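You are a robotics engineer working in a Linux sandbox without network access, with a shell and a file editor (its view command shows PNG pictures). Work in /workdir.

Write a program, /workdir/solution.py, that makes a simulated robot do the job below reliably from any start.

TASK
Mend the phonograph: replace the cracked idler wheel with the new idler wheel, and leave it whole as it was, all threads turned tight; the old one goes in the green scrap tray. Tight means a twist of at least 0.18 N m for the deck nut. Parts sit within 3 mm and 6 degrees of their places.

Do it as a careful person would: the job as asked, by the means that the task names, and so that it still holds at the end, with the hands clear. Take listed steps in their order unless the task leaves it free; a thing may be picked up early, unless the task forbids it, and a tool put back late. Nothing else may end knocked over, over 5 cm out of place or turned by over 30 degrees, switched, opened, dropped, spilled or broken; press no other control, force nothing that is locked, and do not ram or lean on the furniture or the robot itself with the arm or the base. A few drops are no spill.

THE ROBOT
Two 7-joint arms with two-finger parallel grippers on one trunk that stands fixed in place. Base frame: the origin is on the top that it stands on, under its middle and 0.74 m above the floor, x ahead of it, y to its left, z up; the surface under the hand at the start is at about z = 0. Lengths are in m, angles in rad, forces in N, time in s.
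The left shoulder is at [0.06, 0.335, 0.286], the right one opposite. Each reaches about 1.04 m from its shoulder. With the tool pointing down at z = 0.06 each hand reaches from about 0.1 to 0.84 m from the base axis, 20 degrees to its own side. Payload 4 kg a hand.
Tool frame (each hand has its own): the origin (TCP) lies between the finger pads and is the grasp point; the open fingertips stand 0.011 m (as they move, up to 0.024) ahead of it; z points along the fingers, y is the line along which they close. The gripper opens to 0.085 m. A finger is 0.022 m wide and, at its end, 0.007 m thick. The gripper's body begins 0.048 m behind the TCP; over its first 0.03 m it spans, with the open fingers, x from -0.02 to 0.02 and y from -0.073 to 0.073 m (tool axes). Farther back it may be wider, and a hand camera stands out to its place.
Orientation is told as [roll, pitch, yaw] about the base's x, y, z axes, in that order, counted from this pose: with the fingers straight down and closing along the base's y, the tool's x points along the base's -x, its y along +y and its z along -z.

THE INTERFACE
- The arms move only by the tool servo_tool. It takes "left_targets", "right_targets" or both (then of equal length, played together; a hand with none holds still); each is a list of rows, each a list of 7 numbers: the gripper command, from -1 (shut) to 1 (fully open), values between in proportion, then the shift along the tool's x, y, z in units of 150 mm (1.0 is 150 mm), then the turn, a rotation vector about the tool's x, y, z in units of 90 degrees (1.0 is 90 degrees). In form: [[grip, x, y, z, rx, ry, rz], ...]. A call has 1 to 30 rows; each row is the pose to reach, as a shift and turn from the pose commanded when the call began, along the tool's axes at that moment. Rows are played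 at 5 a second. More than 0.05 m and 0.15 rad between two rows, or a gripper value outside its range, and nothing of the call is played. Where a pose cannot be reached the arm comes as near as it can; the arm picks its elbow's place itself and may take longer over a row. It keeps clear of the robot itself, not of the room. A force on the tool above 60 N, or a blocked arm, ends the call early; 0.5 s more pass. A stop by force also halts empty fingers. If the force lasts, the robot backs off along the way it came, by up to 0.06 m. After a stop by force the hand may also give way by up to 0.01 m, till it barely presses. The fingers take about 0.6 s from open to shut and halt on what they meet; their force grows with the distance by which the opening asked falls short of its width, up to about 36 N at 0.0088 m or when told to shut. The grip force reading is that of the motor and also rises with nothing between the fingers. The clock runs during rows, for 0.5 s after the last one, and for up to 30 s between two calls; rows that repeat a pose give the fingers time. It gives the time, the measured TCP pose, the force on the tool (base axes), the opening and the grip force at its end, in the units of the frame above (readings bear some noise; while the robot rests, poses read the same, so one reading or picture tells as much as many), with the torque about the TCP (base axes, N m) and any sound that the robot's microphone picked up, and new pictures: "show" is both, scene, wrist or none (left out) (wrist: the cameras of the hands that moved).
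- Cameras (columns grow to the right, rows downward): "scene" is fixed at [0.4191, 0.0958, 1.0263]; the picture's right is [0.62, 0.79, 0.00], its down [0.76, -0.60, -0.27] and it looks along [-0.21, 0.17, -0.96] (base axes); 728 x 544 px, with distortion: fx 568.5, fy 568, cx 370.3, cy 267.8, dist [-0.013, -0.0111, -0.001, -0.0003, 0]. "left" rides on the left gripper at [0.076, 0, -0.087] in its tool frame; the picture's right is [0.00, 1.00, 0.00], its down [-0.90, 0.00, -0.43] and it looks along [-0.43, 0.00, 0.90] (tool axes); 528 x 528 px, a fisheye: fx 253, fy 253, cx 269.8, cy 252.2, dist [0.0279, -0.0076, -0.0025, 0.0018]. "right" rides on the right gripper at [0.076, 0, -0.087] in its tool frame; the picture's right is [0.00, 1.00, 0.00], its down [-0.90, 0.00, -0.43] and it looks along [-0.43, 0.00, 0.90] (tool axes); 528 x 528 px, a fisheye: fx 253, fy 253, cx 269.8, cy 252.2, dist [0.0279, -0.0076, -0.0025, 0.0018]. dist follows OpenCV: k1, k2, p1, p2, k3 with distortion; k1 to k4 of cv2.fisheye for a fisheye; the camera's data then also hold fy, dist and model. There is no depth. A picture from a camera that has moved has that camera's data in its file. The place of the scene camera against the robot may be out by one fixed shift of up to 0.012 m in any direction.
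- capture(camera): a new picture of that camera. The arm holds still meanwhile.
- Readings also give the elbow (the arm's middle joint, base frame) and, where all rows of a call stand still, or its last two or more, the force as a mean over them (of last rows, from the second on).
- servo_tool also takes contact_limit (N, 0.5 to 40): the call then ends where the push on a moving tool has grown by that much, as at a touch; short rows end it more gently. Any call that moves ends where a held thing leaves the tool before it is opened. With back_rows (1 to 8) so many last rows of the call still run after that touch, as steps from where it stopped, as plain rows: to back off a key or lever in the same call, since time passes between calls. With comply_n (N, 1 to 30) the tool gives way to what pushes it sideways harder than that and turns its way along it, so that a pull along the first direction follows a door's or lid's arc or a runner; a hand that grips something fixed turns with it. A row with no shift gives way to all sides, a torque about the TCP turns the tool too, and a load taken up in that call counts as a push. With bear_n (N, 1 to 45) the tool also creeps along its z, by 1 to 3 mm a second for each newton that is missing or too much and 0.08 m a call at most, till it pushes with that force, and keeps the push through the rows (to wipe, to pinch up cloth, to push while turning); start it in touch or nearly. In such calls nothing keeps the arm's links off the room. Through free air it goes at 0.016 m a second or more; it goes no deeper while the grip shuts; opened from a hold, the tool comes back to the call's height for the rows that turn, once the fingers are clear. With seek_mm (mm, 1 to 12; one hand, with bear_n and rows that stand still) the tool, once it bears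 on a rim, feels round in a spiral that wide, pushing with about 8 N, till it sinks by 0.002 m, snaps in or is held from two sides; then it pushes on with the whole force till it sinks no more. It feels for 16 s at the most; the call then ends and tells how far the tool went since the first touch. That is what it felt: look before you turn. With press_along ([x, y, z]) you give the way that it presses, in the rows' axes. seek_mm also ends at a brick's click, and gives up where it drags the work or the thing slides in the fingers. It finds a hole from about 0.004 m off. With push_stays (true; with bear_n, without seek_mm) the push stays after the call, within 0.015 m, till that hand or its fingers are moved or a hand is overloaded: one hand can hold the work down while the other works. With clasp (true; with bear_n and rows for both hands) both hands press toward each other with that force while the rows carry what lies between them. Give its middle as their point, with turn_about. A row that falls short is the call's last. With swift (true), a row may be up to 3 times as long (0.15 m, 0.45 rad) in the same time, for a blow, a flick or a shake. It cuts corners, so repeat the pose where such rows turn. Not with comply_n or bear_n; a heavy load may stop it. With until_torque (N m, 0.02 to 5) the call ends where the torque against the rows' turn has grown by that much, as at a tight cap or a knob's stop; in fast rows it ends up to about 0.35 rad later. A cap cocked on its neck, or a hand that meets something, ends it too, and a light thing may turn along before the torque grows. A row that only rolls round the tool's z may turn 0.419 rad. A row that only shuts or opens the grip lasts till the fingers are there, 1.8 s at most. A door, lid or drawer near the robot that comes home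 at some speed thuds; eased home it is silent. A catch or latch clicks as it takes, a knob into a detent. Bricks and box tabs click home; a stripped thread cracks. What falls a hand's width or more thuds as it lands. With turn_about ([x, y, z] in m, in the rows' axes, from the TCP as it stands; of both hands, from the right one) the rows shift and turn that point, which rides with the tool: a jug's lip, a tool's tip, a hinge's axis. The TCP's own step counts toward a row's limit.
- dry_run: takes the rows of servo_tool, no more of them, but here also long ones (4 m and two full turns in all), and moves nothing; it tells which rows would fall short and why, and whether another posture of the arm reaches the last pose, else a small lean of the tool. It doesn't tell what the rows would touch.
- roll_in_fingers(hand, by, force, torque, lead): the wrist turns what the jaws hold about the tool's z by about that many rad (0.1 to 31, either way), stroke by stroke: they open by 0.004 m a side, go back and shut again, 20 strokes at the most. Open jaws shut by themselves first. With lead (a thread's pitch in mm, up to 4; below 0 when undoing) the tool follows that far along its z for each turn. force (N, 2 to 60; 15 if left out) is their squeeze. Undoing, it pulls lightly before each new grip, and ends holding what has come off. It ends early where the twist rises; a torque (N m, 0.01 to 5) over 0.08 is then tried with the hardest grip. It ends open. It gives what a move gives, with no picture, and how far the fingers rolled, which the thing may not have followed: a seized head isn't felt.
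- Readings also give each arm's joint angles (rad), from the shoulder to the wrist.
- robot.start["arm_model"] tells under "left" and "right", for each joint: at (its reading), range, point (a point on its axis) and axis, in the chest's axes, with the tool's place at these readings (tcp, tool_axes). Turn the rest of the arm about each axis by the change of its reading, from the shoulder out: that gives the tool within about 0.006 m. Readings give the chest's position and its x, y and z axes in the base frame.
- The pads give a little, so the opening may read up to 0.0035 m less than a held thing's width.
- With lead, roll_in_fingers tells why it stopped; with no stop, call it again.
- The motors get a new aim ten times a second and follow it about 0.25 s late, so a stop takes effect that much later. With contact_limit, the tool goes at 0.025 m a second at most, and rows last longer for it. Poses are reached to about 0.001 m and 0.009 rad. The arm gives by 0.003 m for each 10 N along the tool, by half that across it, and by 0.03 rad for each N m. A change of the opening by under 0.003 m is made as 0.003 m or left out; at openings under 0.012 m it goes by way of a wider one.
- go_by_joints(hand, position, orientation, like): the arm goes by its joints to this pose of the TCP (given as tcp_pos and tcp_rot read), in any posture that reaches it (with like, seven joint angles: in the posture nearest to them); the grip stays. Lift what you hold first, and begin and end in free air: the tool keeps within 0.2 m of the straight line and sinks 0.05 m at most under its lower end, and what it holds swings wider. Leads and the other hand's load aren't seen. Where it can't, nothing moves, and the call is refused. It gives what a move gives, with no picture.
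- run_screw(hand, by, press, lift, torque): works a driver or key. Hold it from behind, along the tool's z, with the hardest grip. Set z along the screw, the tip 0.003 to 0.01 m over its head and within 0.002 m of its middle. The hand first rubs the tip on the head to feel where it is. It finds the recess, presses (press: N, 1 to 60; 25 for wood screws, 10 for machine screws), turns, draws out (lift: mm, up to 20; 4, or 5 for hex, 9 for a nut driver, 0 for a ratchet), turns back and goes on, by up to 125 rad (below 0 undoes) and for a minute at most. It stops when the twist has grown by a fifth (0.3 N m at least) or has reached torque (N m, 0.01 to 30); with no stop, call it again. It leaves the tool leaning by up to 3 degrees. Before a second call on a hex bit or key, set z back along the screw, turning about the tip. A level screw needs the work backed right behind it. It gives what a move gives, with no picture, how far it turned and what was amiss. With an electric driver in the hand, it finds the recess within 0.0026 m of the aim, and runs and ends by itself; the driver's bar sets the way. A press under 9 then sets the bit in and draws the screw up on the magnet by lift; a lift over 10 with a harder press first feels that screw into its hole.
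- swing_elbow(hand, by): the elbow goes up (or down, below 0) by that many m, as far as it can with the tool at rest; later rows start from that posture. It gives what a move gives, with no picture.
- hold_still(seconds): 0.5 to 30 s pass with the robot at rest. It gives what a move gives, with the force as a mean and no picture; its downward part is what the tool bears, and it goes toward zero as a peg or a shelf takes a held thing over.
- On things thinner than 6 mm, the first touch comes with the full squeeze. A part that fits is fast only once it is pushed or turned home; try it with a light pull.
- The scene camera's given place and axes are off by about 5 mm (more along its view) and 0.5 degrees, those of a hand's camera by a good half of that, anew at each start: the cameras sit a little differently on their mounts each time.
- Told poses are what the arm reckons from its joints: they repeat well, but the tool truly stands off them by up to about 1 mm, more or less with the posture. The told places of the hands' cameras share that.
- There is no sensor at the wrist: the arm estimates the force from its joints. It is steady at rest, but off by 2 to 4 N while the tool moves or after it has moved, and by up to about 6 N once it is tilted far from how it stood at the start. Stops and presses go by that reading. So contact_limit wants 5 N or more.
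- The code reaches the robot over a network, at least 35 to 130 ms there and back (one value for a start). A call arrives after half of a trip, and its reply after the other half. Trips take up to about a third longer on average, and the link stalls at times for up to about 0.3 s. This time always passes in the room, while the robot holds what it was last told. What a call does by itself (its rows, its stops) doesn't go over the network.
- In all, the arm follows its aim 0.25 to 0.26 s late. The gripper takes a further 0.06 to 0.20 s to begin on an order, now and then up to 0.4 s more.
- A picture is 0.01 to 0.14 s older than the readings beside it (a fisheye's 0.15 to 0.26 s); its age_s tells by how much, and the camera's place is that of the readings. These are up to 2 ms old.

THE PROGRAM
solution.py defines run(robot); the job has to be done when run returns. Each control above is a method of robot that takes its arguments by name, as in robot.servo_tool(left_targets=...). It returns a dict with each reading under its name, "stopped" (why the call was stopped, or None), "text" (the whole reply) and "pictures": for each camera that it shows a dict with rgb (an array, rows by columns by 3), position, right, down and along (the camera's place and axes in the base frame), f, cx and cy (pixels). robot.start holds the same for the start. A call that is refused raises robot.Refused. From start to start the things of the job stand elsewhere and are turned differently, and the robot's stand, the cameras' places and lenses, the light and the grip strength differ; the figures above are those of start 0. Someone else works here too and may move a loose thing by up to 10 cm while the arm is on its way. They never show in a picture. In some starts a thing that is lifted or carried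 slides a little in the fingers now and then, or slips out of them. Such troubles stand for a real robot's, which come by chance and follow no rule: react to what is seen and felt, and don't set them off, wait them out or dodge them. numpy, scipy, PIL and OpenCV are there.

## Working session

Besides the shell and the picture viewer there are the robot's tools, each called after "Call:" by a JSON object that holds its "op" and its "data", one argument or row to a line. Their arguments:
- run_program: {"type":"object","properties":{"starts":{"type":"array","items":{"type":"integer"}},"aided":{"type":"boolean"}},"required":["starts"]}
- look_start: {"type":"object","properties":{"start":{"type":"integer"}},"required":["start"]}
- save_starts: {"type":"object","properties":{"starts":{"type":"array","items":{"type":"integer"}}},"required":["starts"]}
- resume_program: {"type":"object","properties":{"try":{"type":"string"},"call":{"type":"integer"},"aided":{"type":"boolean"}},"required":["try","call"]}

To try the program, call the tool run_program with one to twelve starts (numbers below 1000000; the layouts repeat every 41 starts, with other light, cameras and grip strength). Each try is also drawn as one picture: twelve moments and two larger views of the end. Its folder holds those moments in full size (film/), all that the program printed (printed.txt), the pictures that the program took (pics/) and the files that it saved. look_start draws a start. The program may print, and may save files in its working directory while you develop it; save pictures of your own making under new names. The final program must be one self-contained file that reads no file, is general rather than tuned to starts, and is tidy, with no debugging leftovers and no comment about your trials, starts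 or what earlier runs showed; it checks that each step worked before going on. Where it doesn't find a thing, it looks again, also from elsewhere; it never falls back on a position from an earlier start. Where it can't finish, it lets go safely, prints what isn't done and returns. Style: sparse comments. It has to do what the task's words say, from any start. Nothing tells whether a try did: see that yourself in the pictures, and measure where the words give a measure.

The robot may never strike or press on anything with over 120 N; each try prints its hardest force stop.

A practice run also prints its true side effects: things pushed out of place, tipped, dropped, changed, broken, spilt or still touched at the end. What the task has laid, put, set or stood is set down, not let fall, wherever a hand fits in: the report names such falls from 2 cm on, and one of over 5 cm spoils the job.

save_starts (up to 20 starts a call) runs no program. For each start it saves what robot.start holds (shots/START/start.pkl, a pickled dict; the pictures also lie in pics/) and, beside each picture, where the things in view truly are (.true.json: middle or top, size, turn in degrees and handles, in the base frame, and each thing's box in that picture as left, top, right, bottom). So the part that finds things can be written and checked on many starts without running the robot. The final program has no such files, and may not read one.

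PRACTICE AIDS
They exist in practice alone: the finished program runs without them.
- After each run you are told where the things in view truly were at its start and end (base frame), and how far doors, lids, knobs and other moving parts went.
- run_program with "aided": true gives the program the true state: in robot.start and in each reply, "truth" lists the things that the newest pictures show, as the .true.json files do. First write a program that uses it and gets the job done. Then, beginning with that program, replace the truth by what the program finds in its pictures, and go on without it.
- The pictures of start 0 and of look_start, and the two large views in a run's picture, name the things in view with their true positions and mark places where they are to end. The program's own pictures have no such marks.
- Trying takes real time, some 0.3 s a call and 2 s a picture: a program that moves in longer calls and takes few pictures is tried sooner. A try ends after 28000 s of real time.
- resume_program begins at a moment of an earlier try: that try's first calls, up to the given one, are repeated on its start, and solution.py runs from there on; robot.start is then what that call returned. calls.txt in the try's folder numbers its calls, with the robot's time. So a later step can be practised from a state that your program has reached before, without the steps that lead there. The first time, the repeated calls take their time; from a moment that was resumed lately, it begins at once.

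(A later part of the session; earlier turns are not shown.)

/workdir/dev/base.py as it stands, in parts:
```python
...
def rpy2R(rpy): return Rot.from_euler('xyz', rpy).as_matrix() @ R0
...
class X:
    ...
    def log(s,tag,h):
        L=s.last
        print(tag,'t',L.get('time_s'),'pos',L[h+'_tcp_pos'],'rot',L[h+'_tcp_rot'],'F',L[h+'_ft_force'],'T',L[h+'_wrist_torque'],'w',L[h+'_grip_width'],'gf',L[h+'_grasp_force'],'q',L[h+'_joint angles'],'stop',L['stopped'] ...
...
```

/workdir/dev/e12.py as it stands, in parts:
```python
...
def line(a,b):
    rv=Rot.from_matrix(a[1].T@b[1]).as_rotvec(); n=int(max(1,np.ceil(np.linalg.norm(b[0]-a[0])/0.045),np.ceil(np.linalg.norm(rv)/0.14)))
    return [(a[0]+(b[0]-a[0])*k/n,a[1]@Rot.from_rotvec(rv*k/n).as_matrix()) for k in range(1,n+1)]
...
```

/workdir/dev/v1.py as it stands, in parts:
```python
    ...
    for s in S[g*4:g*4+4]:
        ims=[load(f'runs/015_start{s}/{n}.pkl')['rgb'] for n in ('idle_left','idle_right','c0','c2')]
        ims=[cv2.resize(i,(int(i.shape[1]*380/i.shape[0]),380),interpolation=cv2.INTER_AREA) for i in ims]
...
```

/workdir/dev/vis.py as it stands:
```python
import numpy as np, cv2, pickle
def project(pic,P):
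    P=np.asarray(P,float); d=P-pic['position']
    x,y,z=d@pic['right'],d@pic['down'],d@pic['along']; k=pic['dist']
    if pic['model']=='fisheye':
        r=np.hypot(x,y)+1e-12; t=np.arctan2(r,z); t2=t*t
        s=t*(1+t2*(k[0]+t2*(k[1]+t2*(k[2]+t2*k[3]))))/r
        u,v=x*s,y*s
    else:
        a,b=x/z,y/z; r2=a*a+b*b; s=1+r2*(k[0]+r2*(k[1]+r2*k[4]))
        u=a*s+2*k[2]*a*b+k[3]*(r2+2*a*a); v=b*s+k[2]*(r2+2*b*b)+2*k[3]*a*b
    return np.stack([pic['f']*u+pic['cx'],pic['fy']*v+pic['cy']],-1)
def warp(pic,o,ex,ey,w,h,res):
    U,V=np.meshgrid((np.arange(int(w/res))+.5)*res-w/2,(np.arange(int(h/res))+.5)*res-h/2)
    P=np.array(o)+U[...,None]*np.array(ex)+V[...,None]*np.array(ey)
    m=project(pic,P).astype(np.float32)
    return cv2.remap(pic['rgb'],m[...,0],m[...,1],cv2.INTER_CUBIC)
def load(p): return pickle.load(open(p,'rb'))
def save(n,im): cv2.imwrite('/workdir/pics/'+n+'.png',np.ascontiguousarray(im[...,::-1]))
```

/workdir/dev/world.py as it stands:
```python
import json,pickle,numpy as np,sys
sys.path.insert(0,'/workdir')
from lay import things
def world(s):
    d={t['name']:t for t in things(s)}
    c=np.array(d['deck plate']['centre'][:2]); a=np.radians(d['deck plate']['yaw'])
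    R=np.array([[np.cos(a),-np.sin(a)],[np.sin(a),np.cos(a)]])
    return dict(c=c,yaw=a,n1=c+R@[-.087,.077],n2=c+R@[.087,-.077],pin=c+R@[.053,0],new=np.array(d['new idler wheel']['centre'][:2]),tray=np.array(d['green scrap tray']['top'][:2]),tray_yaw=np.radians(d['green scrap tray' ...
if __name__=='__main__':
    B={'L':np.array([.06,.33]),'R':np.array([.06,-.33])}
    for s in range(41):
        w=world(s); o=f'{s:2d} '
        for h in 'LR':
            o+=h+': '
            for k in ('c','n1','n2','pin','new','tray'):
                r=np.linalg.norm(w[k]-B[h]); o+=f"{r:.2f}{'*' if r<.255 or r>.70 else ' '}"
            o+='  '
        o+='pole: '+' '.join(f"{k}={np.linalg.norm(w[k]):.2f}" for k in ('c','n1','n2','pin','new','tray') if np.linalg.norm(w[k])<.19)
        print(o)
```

```bash
cd /workdir && cat > dev/v2.py <<'E'
import sys; sys.path.insert(0,'dev')
from vis import *
from world import world, things
S=[0,1,4,6,9,10,16,21,26,29,34,38]
def gmask(pic):
    m=np.zeros(pic['rgb'].shape[:2],np.uint8)
    if pic['model']!='fisheye': return m+1
    cv2.circle(m,(int(pic['cx']),int(pic['cy'])),255,1,-1)
    cv2.fillPoly(m,[np.array([[0,370],[90,335],[165,280],[205,285],[190,380],[350,380],[335,285],[375,280],[450,335],[528,370],[528,528],[0,528]])],0)
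    return m
tiles=[]
for s in S:
    W=2.2;res=0.0045;n=int(W/res)
    U,V=np.meshgrid((np.arange(n)+.5)*res-W/2,(np.arange(n)+.5)*res-W/2)
    P=np.stack([0.2-V,-U,0*U],-1)
    best=np.zeros((n,n)); out=np.zeros((n,n,3),np.uint8)
    for nm in ('survey_left','survey_right','idle_left','idle_right','c0','scene'):
        pic=load(f'runs/015_start{s}/{nm}.pkl'); m=project(pic,P).astype(np.float32)
        d=P-pic['position']; ok=cv2.remap(gmask(pic),m[...,0],m[...,1],cv2.INTER_NEAREST)*((d@pic['along'])/np.linalg.norm(d,axis=-1)>(0.6 if nm=='scene' else 0.1))
        q=ok*(-d[...,2])/np.linalg.norm(d,axis=-1)**2*(0.3 if nm in('scene','c0') else 1)
        im=cv2.remap(pic['rgb'],m[...,0],m[...,1],cv2.INTER_LINEAR)
        k=q>best; out[k]=im[k]; best[k]=q[k]
    px=lambda x,y:(int((-y+W/2)/res),int((0.2-x+W/2)/res))
    for y in (.33,-.33): cv2.circle(out,px(.06,y),10,(255,0,255),1); cv2.drawMarker(out,px(.45,y),(255,0,255),cv2.MARKER_CROSS,8)
    cv2.putText(out,str(s),(5,25),0,0.8,(255,0,255),2); tiles.append(out)
save('a',np.vstack([np.hstack(tiles[i*4:i*4+4]) for i in range(3)]))
E
python3 dev/v2.py
```

```text
(no output)
```

View /workdir/pics/a.png

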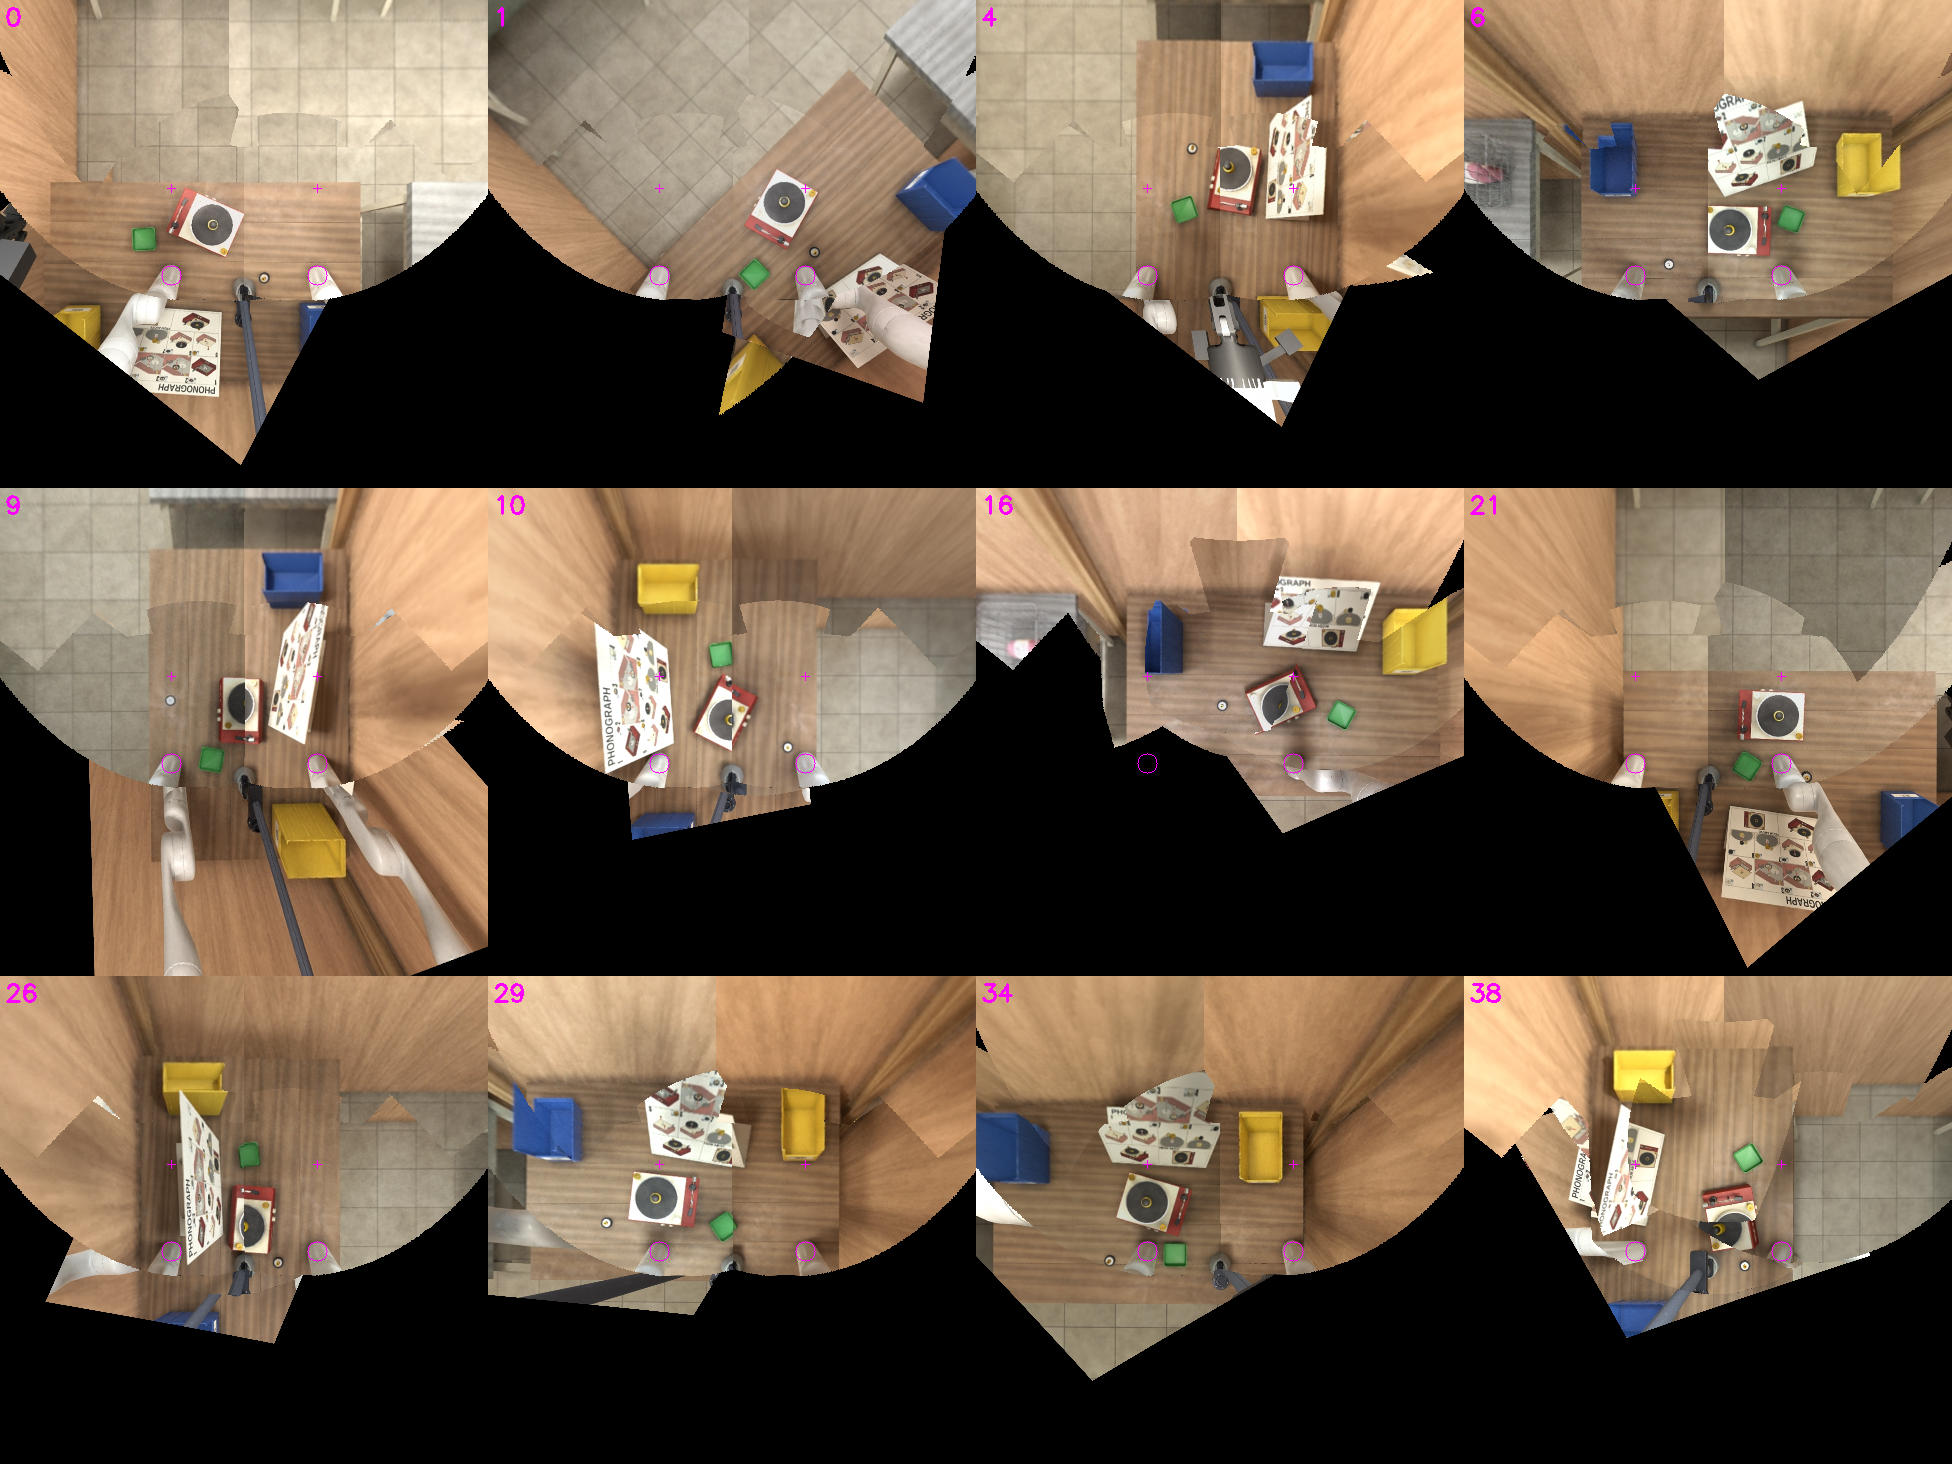

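```bash
cd /workdir && for r in 005 006 007 008 009 010 011 012 013 014; do echo $r $(ls runs/${r}_start3/*.pkl | wc -l); done; grep -h "cal\|over" runs/015_start{4,21,16}/printed.txt | cut -c1-260; cat > dev/v3.py <<'E'
import sys,glob; sys.path.insert(0,'dev')
from vis import *
def sheet(run,name,cols=7,sz=270,ids=None):
    fs=sorted(glob.glob(f'runs/{run}/[0-9]*.pkl'),key=lambda f:int(f.split('/')[-1][:-4]))
    T=[]
    for f in fs:
        n=int(f.split('/')[-1][:-4])
        if ids and n not in ids: continue
        im=load(f)['rgb'][90:420,105:435]; im=cv2.resize(im,(sz,sz),interpolation=cv2.INTER_AREA)
        cv2.putText(im,str(n),(3,18),0,0.6,(255,0,255),2); T.append(im)
    while len(T)%cols: T.append(T[0]*0)
    save(name,np.vstack([np.hstack(T[i:i+cols]) for i in range(0,len(T),cols)]))
if __name__=='__main__': sheet(sys.argv[1],sys.argv[2])
E
python3 dev/v3.py 006_start3 a; python3 dev/v3.py 010_start3 m0
```

```text
005 7
006 19
007 15
008 6
009 9
010 21
011 7
012 14
013 8
014 5
over t 15.3 pos [0.5017, -0.0642, 0.299] rot [0.002, 0.0, -0.998] F [0.2, -1.0, -0.3] T [0.11, -0.06, 0.09] w 0.0852 gf 0.1 q [0.518, 0.508, -0.035, 1.208, 0.017, 1.426, 1.592] stop None
cal t 17.1 pos [0.5017, -0.0643, 0.1498] rot [0.002, 0.002, -0.998] F [-1.0, -1.2, 1.0] T [0.23, -0.08, 0.06] w 0.0852 gf 0.1 q [0.504, 0.634, -0.056, 1.497, 0.037, 1.011, 1.574] stop None
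cal t 20.7 pos [0.5022, -0.064, 0.1499] rot [0.004, 0.0, -2.597] F [1.6, -1.4, 0.6] T [0.17, 0.25, -0.03] w 0.0852 gf 0.0 q [0.773, 0.648, 0.386, 1.504, -0.262, 1.038, 0.218] stop None
cal t 24.4 pos [0.5019, -0.0638, 0.1499] rot [-0.005, -0.001, 2.084] F [1.1, -1.4, -0.7] T [0.16, 0.24, -0.07] w 0.0852 gf 0.0 q [0.993, 0.724, 0.782, 1.52, -0.546, 1.121, -1.155] stop None
cal t 25.9 pos [0.5018, -0.0644, 0.2003] rot [0.002, -0.002, 2.084] F [-0.3, -1.4, 0.2] T [0.2, -0.02, -0.06] w 0.0852 gf 0.2 q [0.997, 0.667, 0.805, 1.438, -0.49, 1.246, -1.199] stop None
over t 20.8 pos [0.2764, -0.3021, 0.1998] rot [0.002, -0.003, 0.304] F [-0.2, 0.5, -0.1] T [-0.01, 0.03, 0.08] w 0.0853 gf 0.1 q [1.234, 1.002, -0.026, 0.581, 0.026, 1.56, 1.59] stop None
cal t 22.0 pos [0.2767, -0.3022, 0.15] rot [0.002, -0.003, 0.304] F [-0.7, 0.3, 2.2] T [0.1, -0.05, 0.18] w 0.0853 gf 0.1 q [1.23, 1.018, -0.033, 0.707, 0.033, 1.419, 1.585] stop None
cal t 25.4 pos [0.2772, -0.302, 0.1502] rot [0.0, 0.0, 1.901] F [1.2, -1.4, 1.7] T [0.32, 0.36, 0.0] w 0.0853 gf 0.1 q [1.316, 1.018, 0.257, 0.714, -0.22, 1.429, 0.094] stop None
cal t 28.9 pos [0.2769, -0.3024, 0.1499] rot [0.002, -0.002, -2.782] F [1.3, -0.3, 1.6] T [0.13, 0.26, 0.13] w 0.0853 gf 0.1 q [1.401, 1.037, 0.538, 0.728, -0.463, 1.457, -1.41] stop None
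cal t 30.1 pos [0.2775, -0.3018, 0.1999] rot [0.002, -0.002, -2.784] F [1.1, 1.7, 0.3] T [-0.26, 0.31, 0.01] w 0.0853 gf 0.0 q [1.377, 1.012, 0.536, 0.607, -0.449, 1.588, -1.44] stop None
over t 16.1 pos [0.3417, -0.2477, 0.1995] rot [0.004, -0.002, 0.428] F [1.2, 0.8, 1.0] T [-0.06, 0.4, -0.05] w 0.0851 gf 0.1 q [1.096, 0.909, -0.056, 0.775, 0.045, 1.461, 1.578] stop None
cal t 17.4 pos [0.3424, -0.2477, 0.15] rot [0.002, 0.0, 0.428] F [0.0, -0.1, 0.4] T [-0.14, 0.02, -0.1] w 0.0851 gf 0.1 q [1.103, 0.937, -0.028, 0.878, 0.024, 1.33, 1.587] stop None
cal t 21.1 pos [0.3421, -0.2484, 0.151] rot [0.002, 0.002, 2.023] F [0.1, 0.9, -0.2] T [-0.09, 0.15, 0.1] w 0.0851 gf 0.0 q [1.229, 0.937, 0.3, 0.892, -0.248, 1.34, 0.129] stop None
cal t 24.5 pos [0.3421, -0.2483, 0.1498] rot [0.004, -0.004, -2.662] F [-0.9, -1.0, 0.8] T [0.07, -0.05, -0.08] w 0.0851 gf 0.0 q [1.34, 0.972, 0.614, 0.906, -0.51, 1.384, -1.34] stop None
cal t 25.8 pos [0.3425, -0.2477, 0.2003] rot [0.004, -0.004, -2.662] F [-1.2, 0.0, 0.7] T [0.03, 0.1, 0.06] w 0.0851 gf 0.1 q [1.321, 0.935, 0.616, 0.806, -0.489, 1.504, -1.37] stop None
```

View /workdir/pics/a.png

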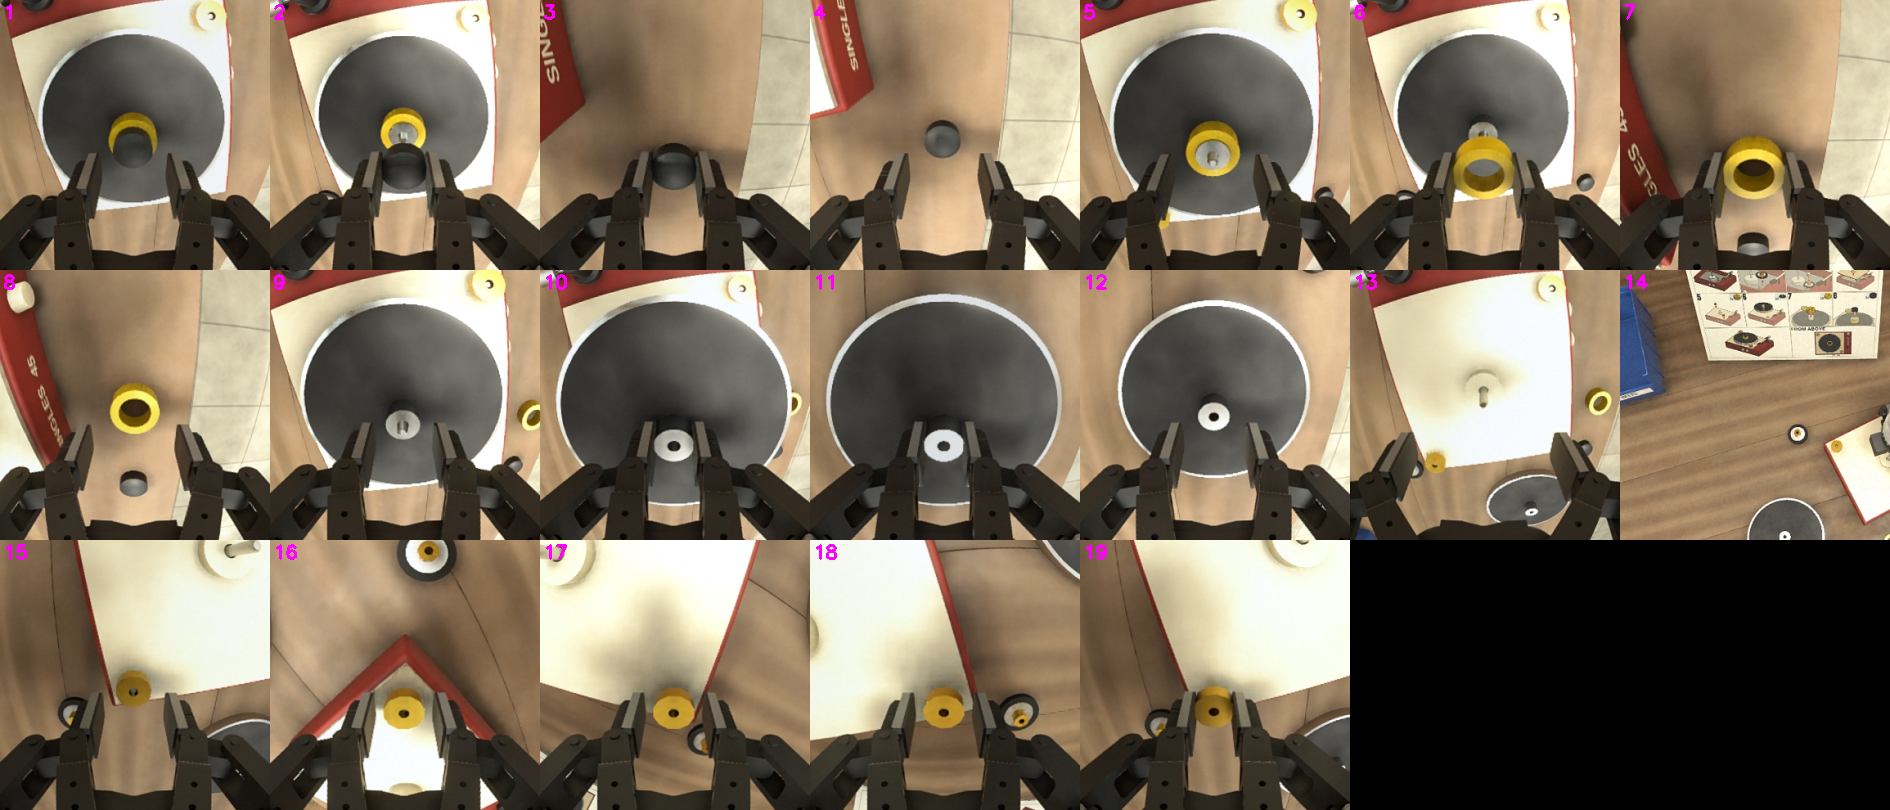

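View /workdir/pics/m0.png

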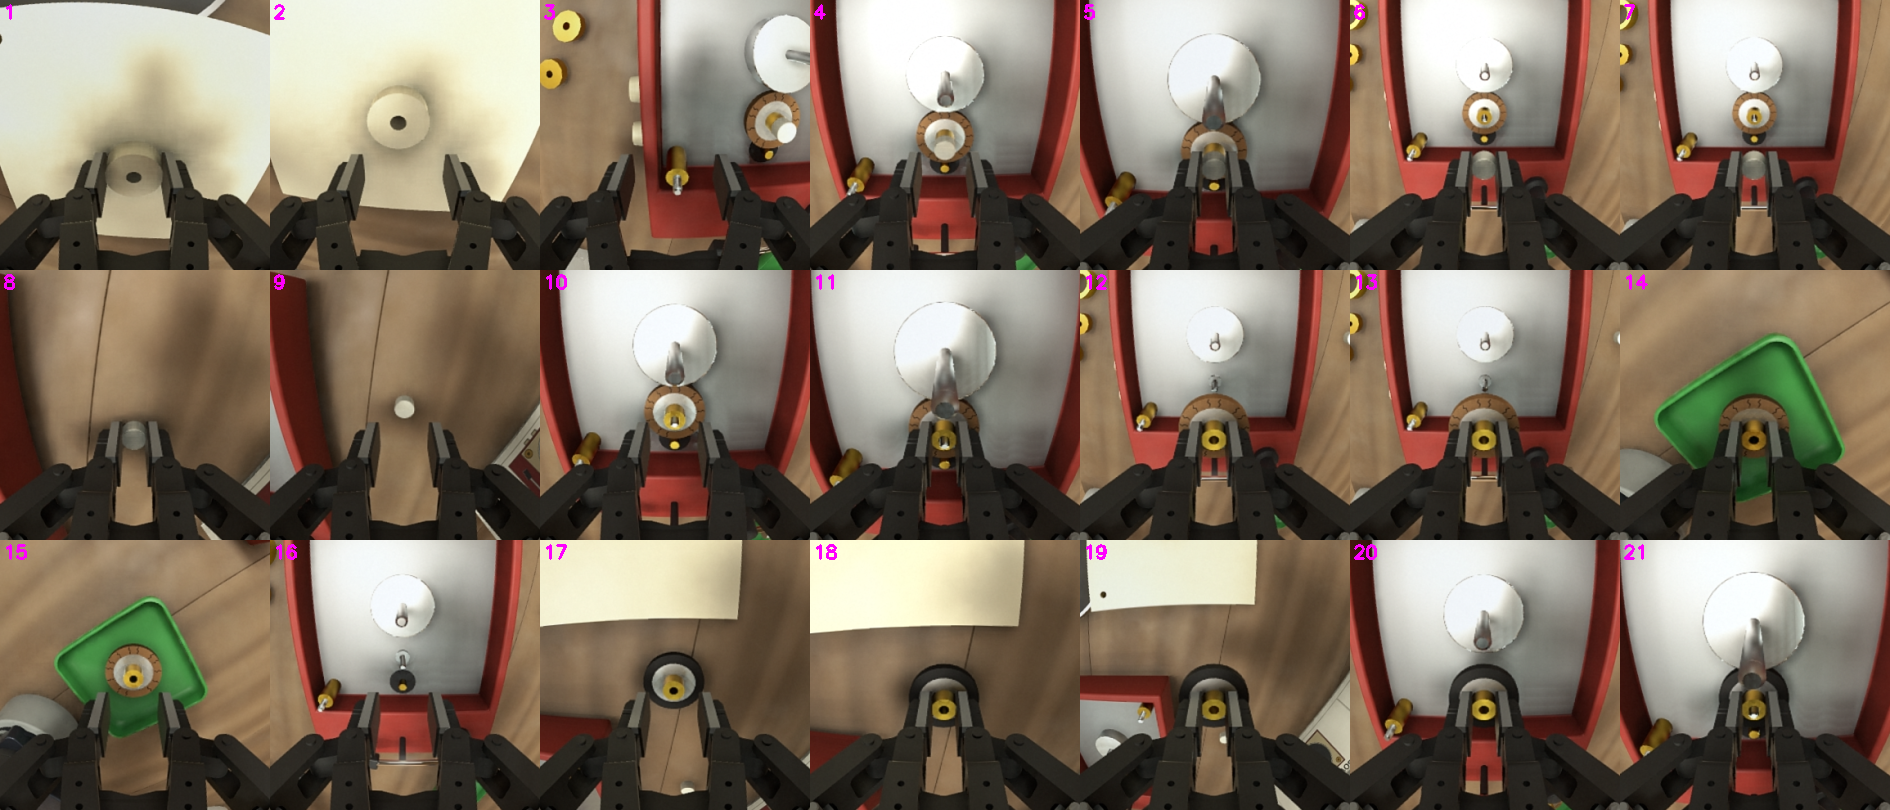

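```bash
cd /workdir && cat > dev/v4.py <<'E'
import sys; sys.path.insert(0,'dev')
from vis import *
T=[]
for s in (38,26):
    row=[]
    for n in ('c0','c1','c3'):
        pic=load(f'runs/015_start{s}/{n}.pkl'); print(s,n,pic['position'])
        row.append(warp(pic,[0.05,0,0.09],[0,-1,0],[-1,0,0],0.3,0.3,0.0006))
    T.append(np.hstack(row))
save('a',np.vstack(T))
print({k:v for k,v in pic.items() if k not in('rgb','truth','read')})
for s in range(41):
    st=load(f'shots/{s}/start.pkl'); print(s,[ (np.round(st[h+'_tcp_pos'],2).tolist(),st[h+'_joint angles'][2],st[h+'_joint angles'][6]) for h in('left','right')])
E
python3 dev/v4.py
```

```text
38 c0 [ 0.113  -0.1298  0.3864]
38 c1 [ 0.1135 -0.1291  0.2365]
38 c3 [ 0.2603 -0.0866  0.2363]
26 c0 [ 0.1162 -0.0563  0.3867]
26 c1 [ 0.1161 -0.0562  0.2367]
26 c3 [ 0.2604 -0.0046  0.2371]
{'position': array([ 0.2604, -0.0046,  0.2371]), 'right': array([ 0.3613, -0.9324, -0.0018]), 'down': array([-0.8413, -0.3268,  0.4308]), 'along': array([-0.4023, -0.1542, -0.9025]), 'f': 253.0, 'cx': 269.8, 'cy': 252.2, 'fy': 253.0, 'dist': array([ 0.0279, -0.0076, -0.0025,  0.0018]), 'model': 'fisheye', 'age_s': 0.236}
0 [([0.48, 0.54, 0.31], 0.703, -2.423), ([0.38, 0.01, 0.33], 0.0, 2.323)]
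1 [([0.46, -0.05, 0.39], 0.005, 2.379), ([0.44, -0.53, 0.34], 0.709, -2.442)]
2 [([0.36, 0.11, 0.38], -0.405, 2.449), ([0.39, -0.24, 0.37], -1.501, 2.466)]
3 [([0.35, 0.29, 0.37], 1.1, 2.817), ([0.38, -0.03, 0.34], 0.005, 2.377)]
4 [([0.42, 0.18, 0.33], -0.545, 2.621), ([0.4, -0.23, 0.37], -1.332, 2.503)]
5 [([0.43, 0.17, 0.32], -0.831, 2.489), ([0.43, -0.15, 0.34], -0.735, 2.482)]
6 [([0.46, -0.02, 0.38], 0.122, 2.457), ([0.45, -0.47, 0.34], 0.956, -2.519)]
7 [([0.46, 0.02, 0.38], -0.145, 2.443), ([0.5, -0.37, 0.32], 1.258, -2.578)]
8 [([0.4, 0.37, 0.38], 1.283, 2.562), ([0.38, -0.01, 0.35], 0.005, 2.358)]
9 [([0.42, 0.18, 0.31], -0.689, 2.574), ([0.43, -0.16, 0.37], -0.651, 2.553)]
10 [([0.33, 0.18, 0.38], -0.112, 2.641), ([0.44, -0.14, 0.29], -0.654, 2.445)]
11 [([0.54, -0.0, 0.3], -0.227, 2.463), ([0.5, -0.34, 0.3], -1.159, 2.679)]
12 [([0.46, -0.06, 0.39], 0.063, 2.391), ([0.36, -0.52, 0.34], 0.529, -2.519)]
13 [([0.42, 0.18, 0.35], -1.152, 2.4), ([0.44, -0.13, 0.29], -0.295, 2.573)]
14 [([0.37, 0.28, 0.39], -1.801, 2.396), ([0.38, -0.02, 0.28], -0.051, 2.346)]
15 [([0.46, 0.28, 0.34], -1.293, 2.552), ([0.44, -0.15, 0.34], -0.674, 2.491)]
16 [([0.54, -0.09, 0.3], -0.358, 2.334), ([0.39, -0.47, 0.31], 0.695, -2.615)]
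17 [([0.4, 0.22, 0.3], -1.391, 2.34), ([0.37, -0.07, 0.39], -0.002, 2.449)]
18 [([0.45, 0.3, 0.36], -1.227, 2.684), ([0.45, -0.09, 0.29], -0.531, 2.403)]
19 [([0.45, 0.31, 0.37], -0.819, 2.901), ([0.38, -0.02, 0.31], -0.077, 2.344)]
20 [([0.43, 0.33, 0.33], 1.344, 2.351), ([0.36, -0.12, 0.38], -0.456, 2.461)]
21 [([0.45, -0.08, 0.34], -0.009, 2.334), ([0.42, -0.63, 0.31], 0.442, -2.297)]
22 [([0.46, -0.05, 0.39], 0.061, 2.395), ([0.41, -0.57, 0.29], 0.41, -2.403)]
23 [([0.36, 0.1, 0.35], -0.433, 2.405), ([0.45, -0.3, 0.33], -1.07, 2.73)]
24 [([0.45, 0.08, 0.34], -0.368, 2.464), ([0.37, -0.27, 0.32], -1.147, -2.363)]
25 [([0.45, 0.09, 0.32], -0.393, 2.471), ([0.41, -0.2, 0.36], -1.258, 2.416)]
26 [([0.43, 0.16, 0.35], -0.539, 2.585), ([0.42, -0.18, 0.37], -0.855, 2.532)]
27 [([0.46, -0.05, 0.39], 0.182, 2.443), ([0.39, -0.49, 0.39], 0.583, -2.601)]
28 [([0.4, 0.23, 0.37], -0.733, 2.749), ([0.53, -0.13, 0.29], -0.637, 2.478)]
29 [([0.43, 0.53, 0.36], 0.536, -2.503), ([0.38, 0.02, 0.37], 0.059, 2.327)]
30 [([0.49, 0.39, 0.32], 0.695, -2.773), ([0.38, -0.03, 0.28], -0.077, 2.353)]
31 [([0.41, 0.21, 0.36], -1.452, 2.306), ([0.41, -0.2, 0.39], -0.909, 2.588)]
32 [([0.43, 0.17, 0.33], -0.679, 2.545), ([0.43, -0.17, 0.36], -0.819, 2.512)]
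33 [([0.47, 0.27, 0.34], -1.203, 2.55), ([0.45, -0.09, 0.31], -0.393, 2.461)]
34 [([0.41, 0.48, 0.35], 0.946, -2.548), ([0.45, 0.08, 0.33], 0.0, 2.332)]
35 [([0.5, 0.47, 0.3], 0.517, -2.648), ([0.38, 0.0, 0.32], 0.012, 2.337)]
36 [([0.42, 0.35, 0.34], 1.41, 2.555), ([0.37, -0.06, 0.31], -0.187, 2.375)]
37 [([0.48, 0.4, 0.29], 1.161, -2.536), ([0.38, -0.0, 0.3], -0.035, 2.33)]
38 [([0.54, -0.07, 0.29], -0.272, 2.37), ([0.4, -0.48, 0.38], 0.677, -2.609)]
39 [([0.51, 0.44, 0.28], 0.874, -2.553), ([0.38, -0.03, 0.36], 0.024, 2.382)]
40 [([0.4, 0.23, 0.35], -1.524, 2.367), ([0.37, -0.04, 0.38], 0.037, 2.412)]
```

View /workdir/pics/a.png

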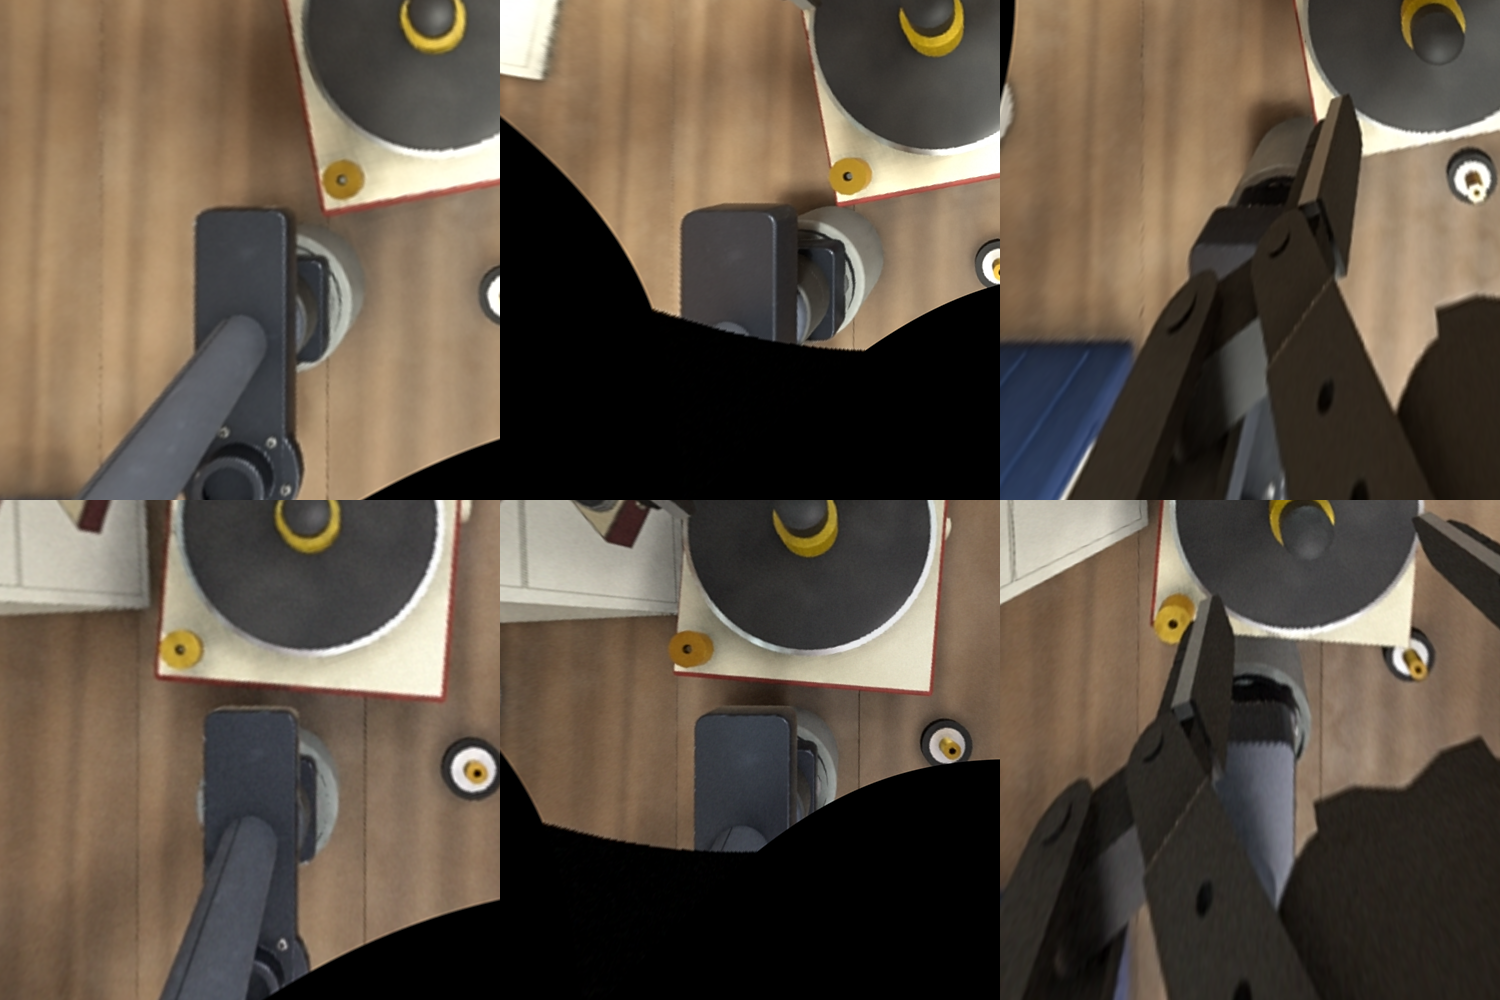

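```bash
cd /workdir && cat > dev/v5.py <<'E'
import sys; sys.path.insert(0,'dev')
from vis import *
from base import rpy2R
C=[]
for s in range(41):
    st=load(f'shots/{s}/start.pkl'); pic=st['pictures']['scene']
    for h in('left','right'):
        p=np.array(st[h+'_tcp_pos']); R=rpy2R(st[h+'_tcp_rot']); c=p+R@[0.02,0,-0.07]
        uv=project(pic,c); d=c-pic['position']; n=np.linalg.norm(d)
        if 90<uv[0]<640 and 90<uv[1]<460 and d@pic['along']>0: C.append((abs(d@R[:,1])/n,abs(d@R[:,0])/n,n,s,h,p,R,pic))
T=[]
for ax in (0,1):
    row=[]
    for c in sorted(C,key=lambda c:-c[ax])[:3]:
        print(c[:5]); p,R,pic=c[5:]
        e=R[:,0] if ax==0 else R[:,1]
        im=warp(pic,p+R@[0,0,-0.1],e,R[:,2],0.3,0.3,0.0005)
        for k in range(-3,4):
            cv2.line(im,(300+k*100,0),(300+k*100,599),(0,255,255),1); cv2.line(im,(0,300+k*100),(599,300+k*100),(0,255,255),1)
        row.append(im)
    T.append(np.hstack(row))
save('a',np.vstack(T))
E
python3 dev/v5.py
```

```text
(np.float64(0.6204047519416026), np.float64(0.6899681820337861), np.float64(0.5802904665809768), 29, 'right')
(np.float64(0.6032673787858468), np.float64(0.19488159236429745), np.float64(0.7625142949479701), 36, 'right')
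(np.float64(0.5081028942611714), np.float64(0.6658515644785442), np.float64(1.088542297604666), 9, 'right')
(np.float64(0.11495630600053557), np.float64(0.8262856611544525), np.float64(0.5671221794781106), 7, 'right')
(np.float64(0.051315606909469326), np.float64(0.7683526099236331), np.float64(0.6362964004880416), 19, 'left')
(np.float64(0.3630812236285841), np.float64(0.737643276462815), np.float64(0.6271324022883843), 22, 'left')
```

View /workdir/pics/a.png

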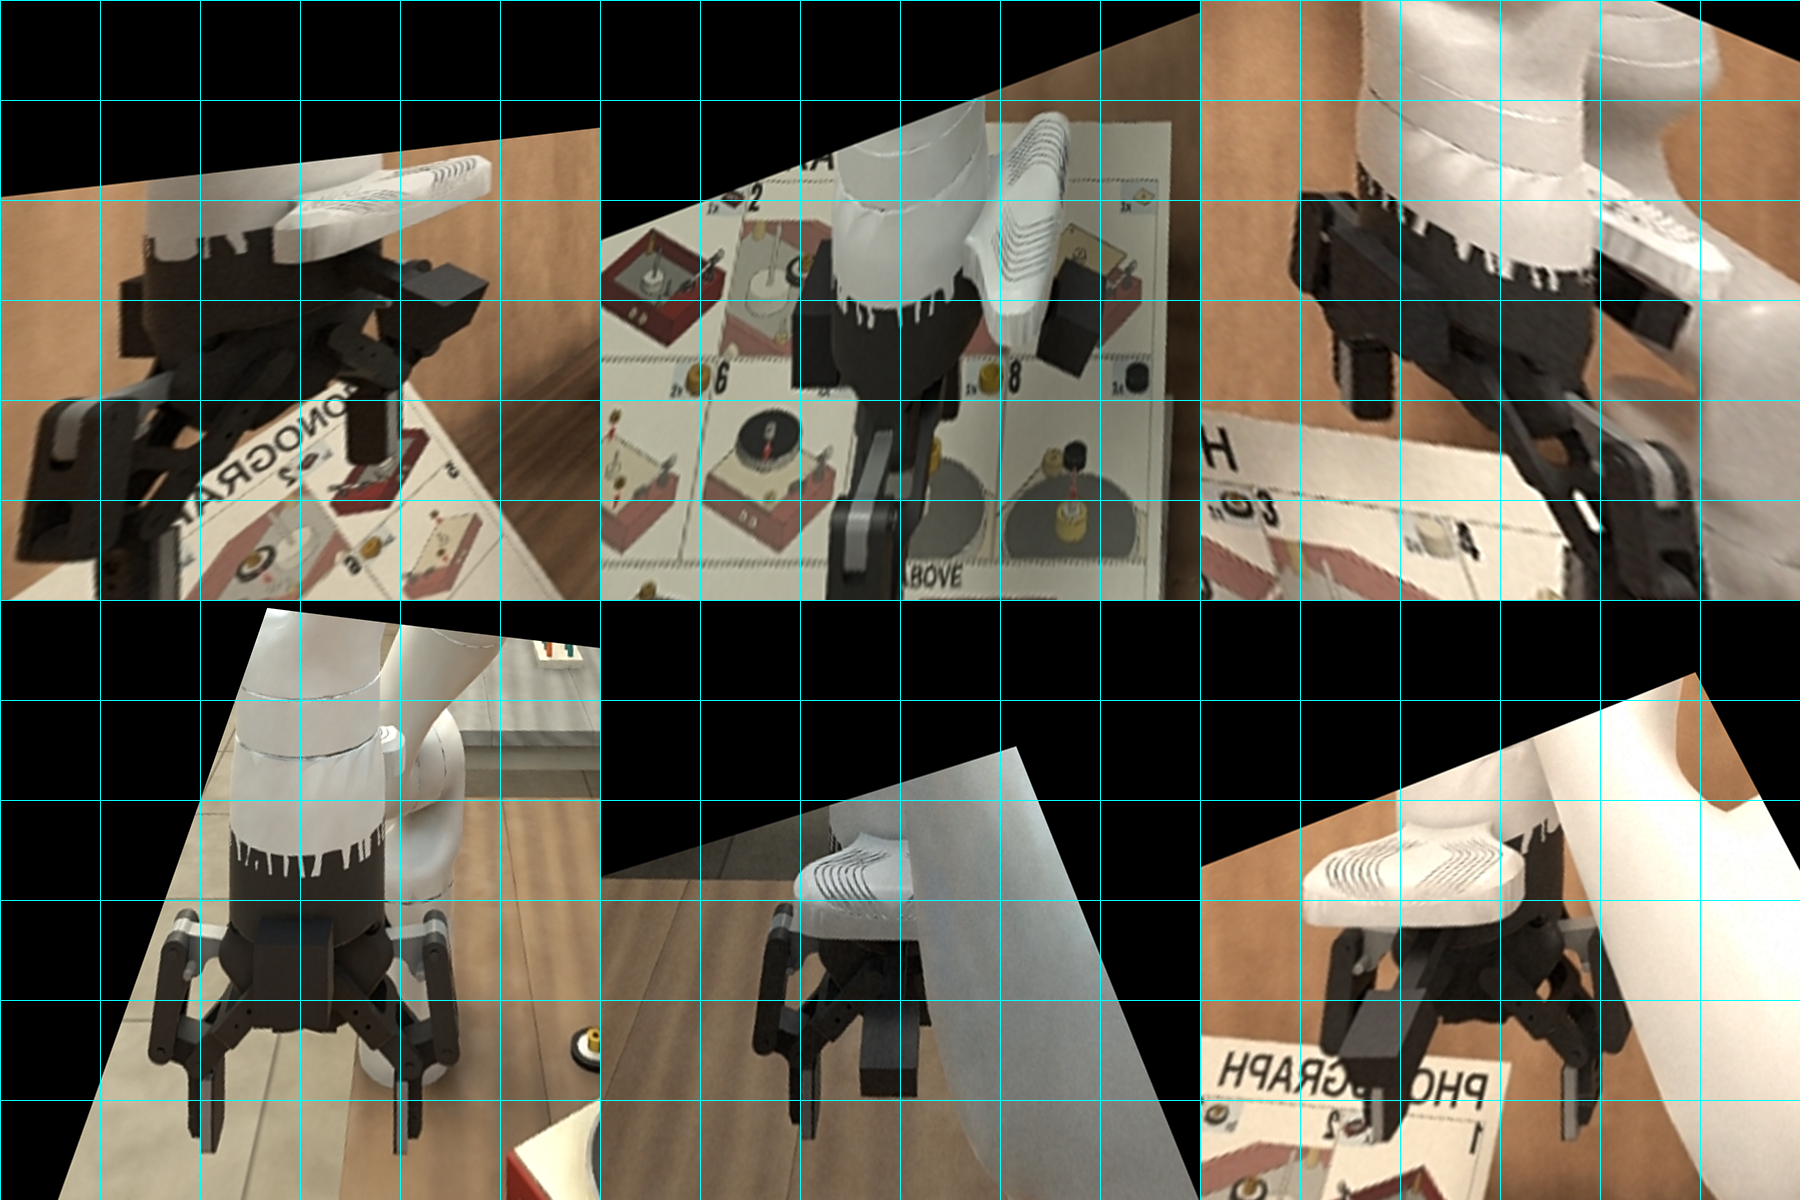

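```bash
cd /workdir && cat > dev/v6.py <<'E'
import sys; sys.path.insert(0,'dev')
from vis import *
from world import world
import matplotlib; matplotlib.use('Agg'); import matplotlib.pyplot as plt
def gm(pic):
    m=np.zeros(pic['rgb'].shape[:2],np.uint8)
    cv2.circle(m,(int(pic['cx']),int(pic['cy'])),250,1,-1)
    cv2.fillPoly(m,[np.array([[0,370],[90,335],[165,280],[205,285],[190,380],[350,380],[335,285],[375,280],[450,335],[528,370],[528,528],[0,528]])],0)
    return m
D={}
def add(pic,w,tag):
    a=w['yaw'];R=np.array([[np.cos(a),-np.sin(a)],[np.sin(a),np.cos(a)]])
    L=lambda pts,z:np.c_[w['c']+np.array(pts)@R.T,np.full(len(pts),z)]
    t=np.linspace(0,6.28,12,endpoint=False); cir=np.c_[np.cos(t),np.sin(t)]
    M=gm(pic); im=cv2.GaussianBlur(pic['rgb'].astype(np.float32),(0,0),0.7)+4
    def get(P):
        uv=project(pic,P).round().astype(int); ok=(uv>=0).all(1)&(uv<528).all(1); uv=uv[ok]; uv=uv[M[uv[:,1],uv[:,0]]>0]
        c=np.log(im[uv[:,1],uv[:,0]]); return np.c_[c[:,1],c[:,0]-c[:,1],c[:,1]-c[:,2]]
    wood=np.vstack([get(np.c_[w['new']+r*cir,0*t]) for r in(.045,.06)]+[get(np.c_[w['tray']+.09*cir,0*t])])
    if len(wood)<8: return
    ref=np.median(wood,0)
    S=dict(wood=wood,deck=get(L([(-.085,-.075),(.085,.075)],.059)),red=get(L([(.12,-.08),(.12,0),(.15,-.085),(.118,.03)],.055)),mat=get(L(.055*cir,.078)),tray=get(np.c_[w['tray']+.02*cir,0*t+.004]),
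      nut=get(np.vstack([np.c_[w[n]+.007*cir[::3],np.full(4,.074)] for n in('n1','n2')])),cap=get(L([(0,0)],.111)))
    for k,v in S.items():
        if len(v): D.setdefault(k,[]).append(np.c_[v,v-ref] if k in('wood','red') else np.r_[np.median(v,0),np.median(v,0)-ref][None])
for s in range(41):
    st=load(f'shots/{s}/start.pkl')
    for h in('left','right'): add(st['pictures'][h],world(s),s)
for s in [0,1,4,6,9,10,16,21,26,29,34,38]:
    for n in('survey_left','survey_right','c0','c1','c2','c3','c4'): add(load(f'runs/015_start{s}/{n}.pkl'),world(s),s)
fig,ax=plt.subplots(2,2,figsize=(16,14))
col=dict(wood='peru',deck='c',red='r',mat='k',tray='g',nut='gold',cap='b')
for k,v in D.items():
    v=np.vstack(v)
    for j in(0,1):
        ax[j,0].scatter(v[:,1+3*j],v[:,2+3*j],s=5,c=col[k]); ax[j,1].scatter(v[:,1+3*j]+v[:,2+3*j],v[:,3*j],s=5,c=col[k])
for a in ax.flat: a.grid()
plt.tight_layout(); plt.savefig('pics/a.png',dpi=80)
E
python3 dev/v6.py
```

```text
Traceback (most recent call last):
  File "/workdir/dev/v6.py", line 4, in <module>
    import matplotlib; matplotlib.use('Agg'); import matplotlib.pyplot as plt
    ^^^^^^^^^^^^^^^^^
ModuleNotFoundError: No module named 'matplotlib'
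```

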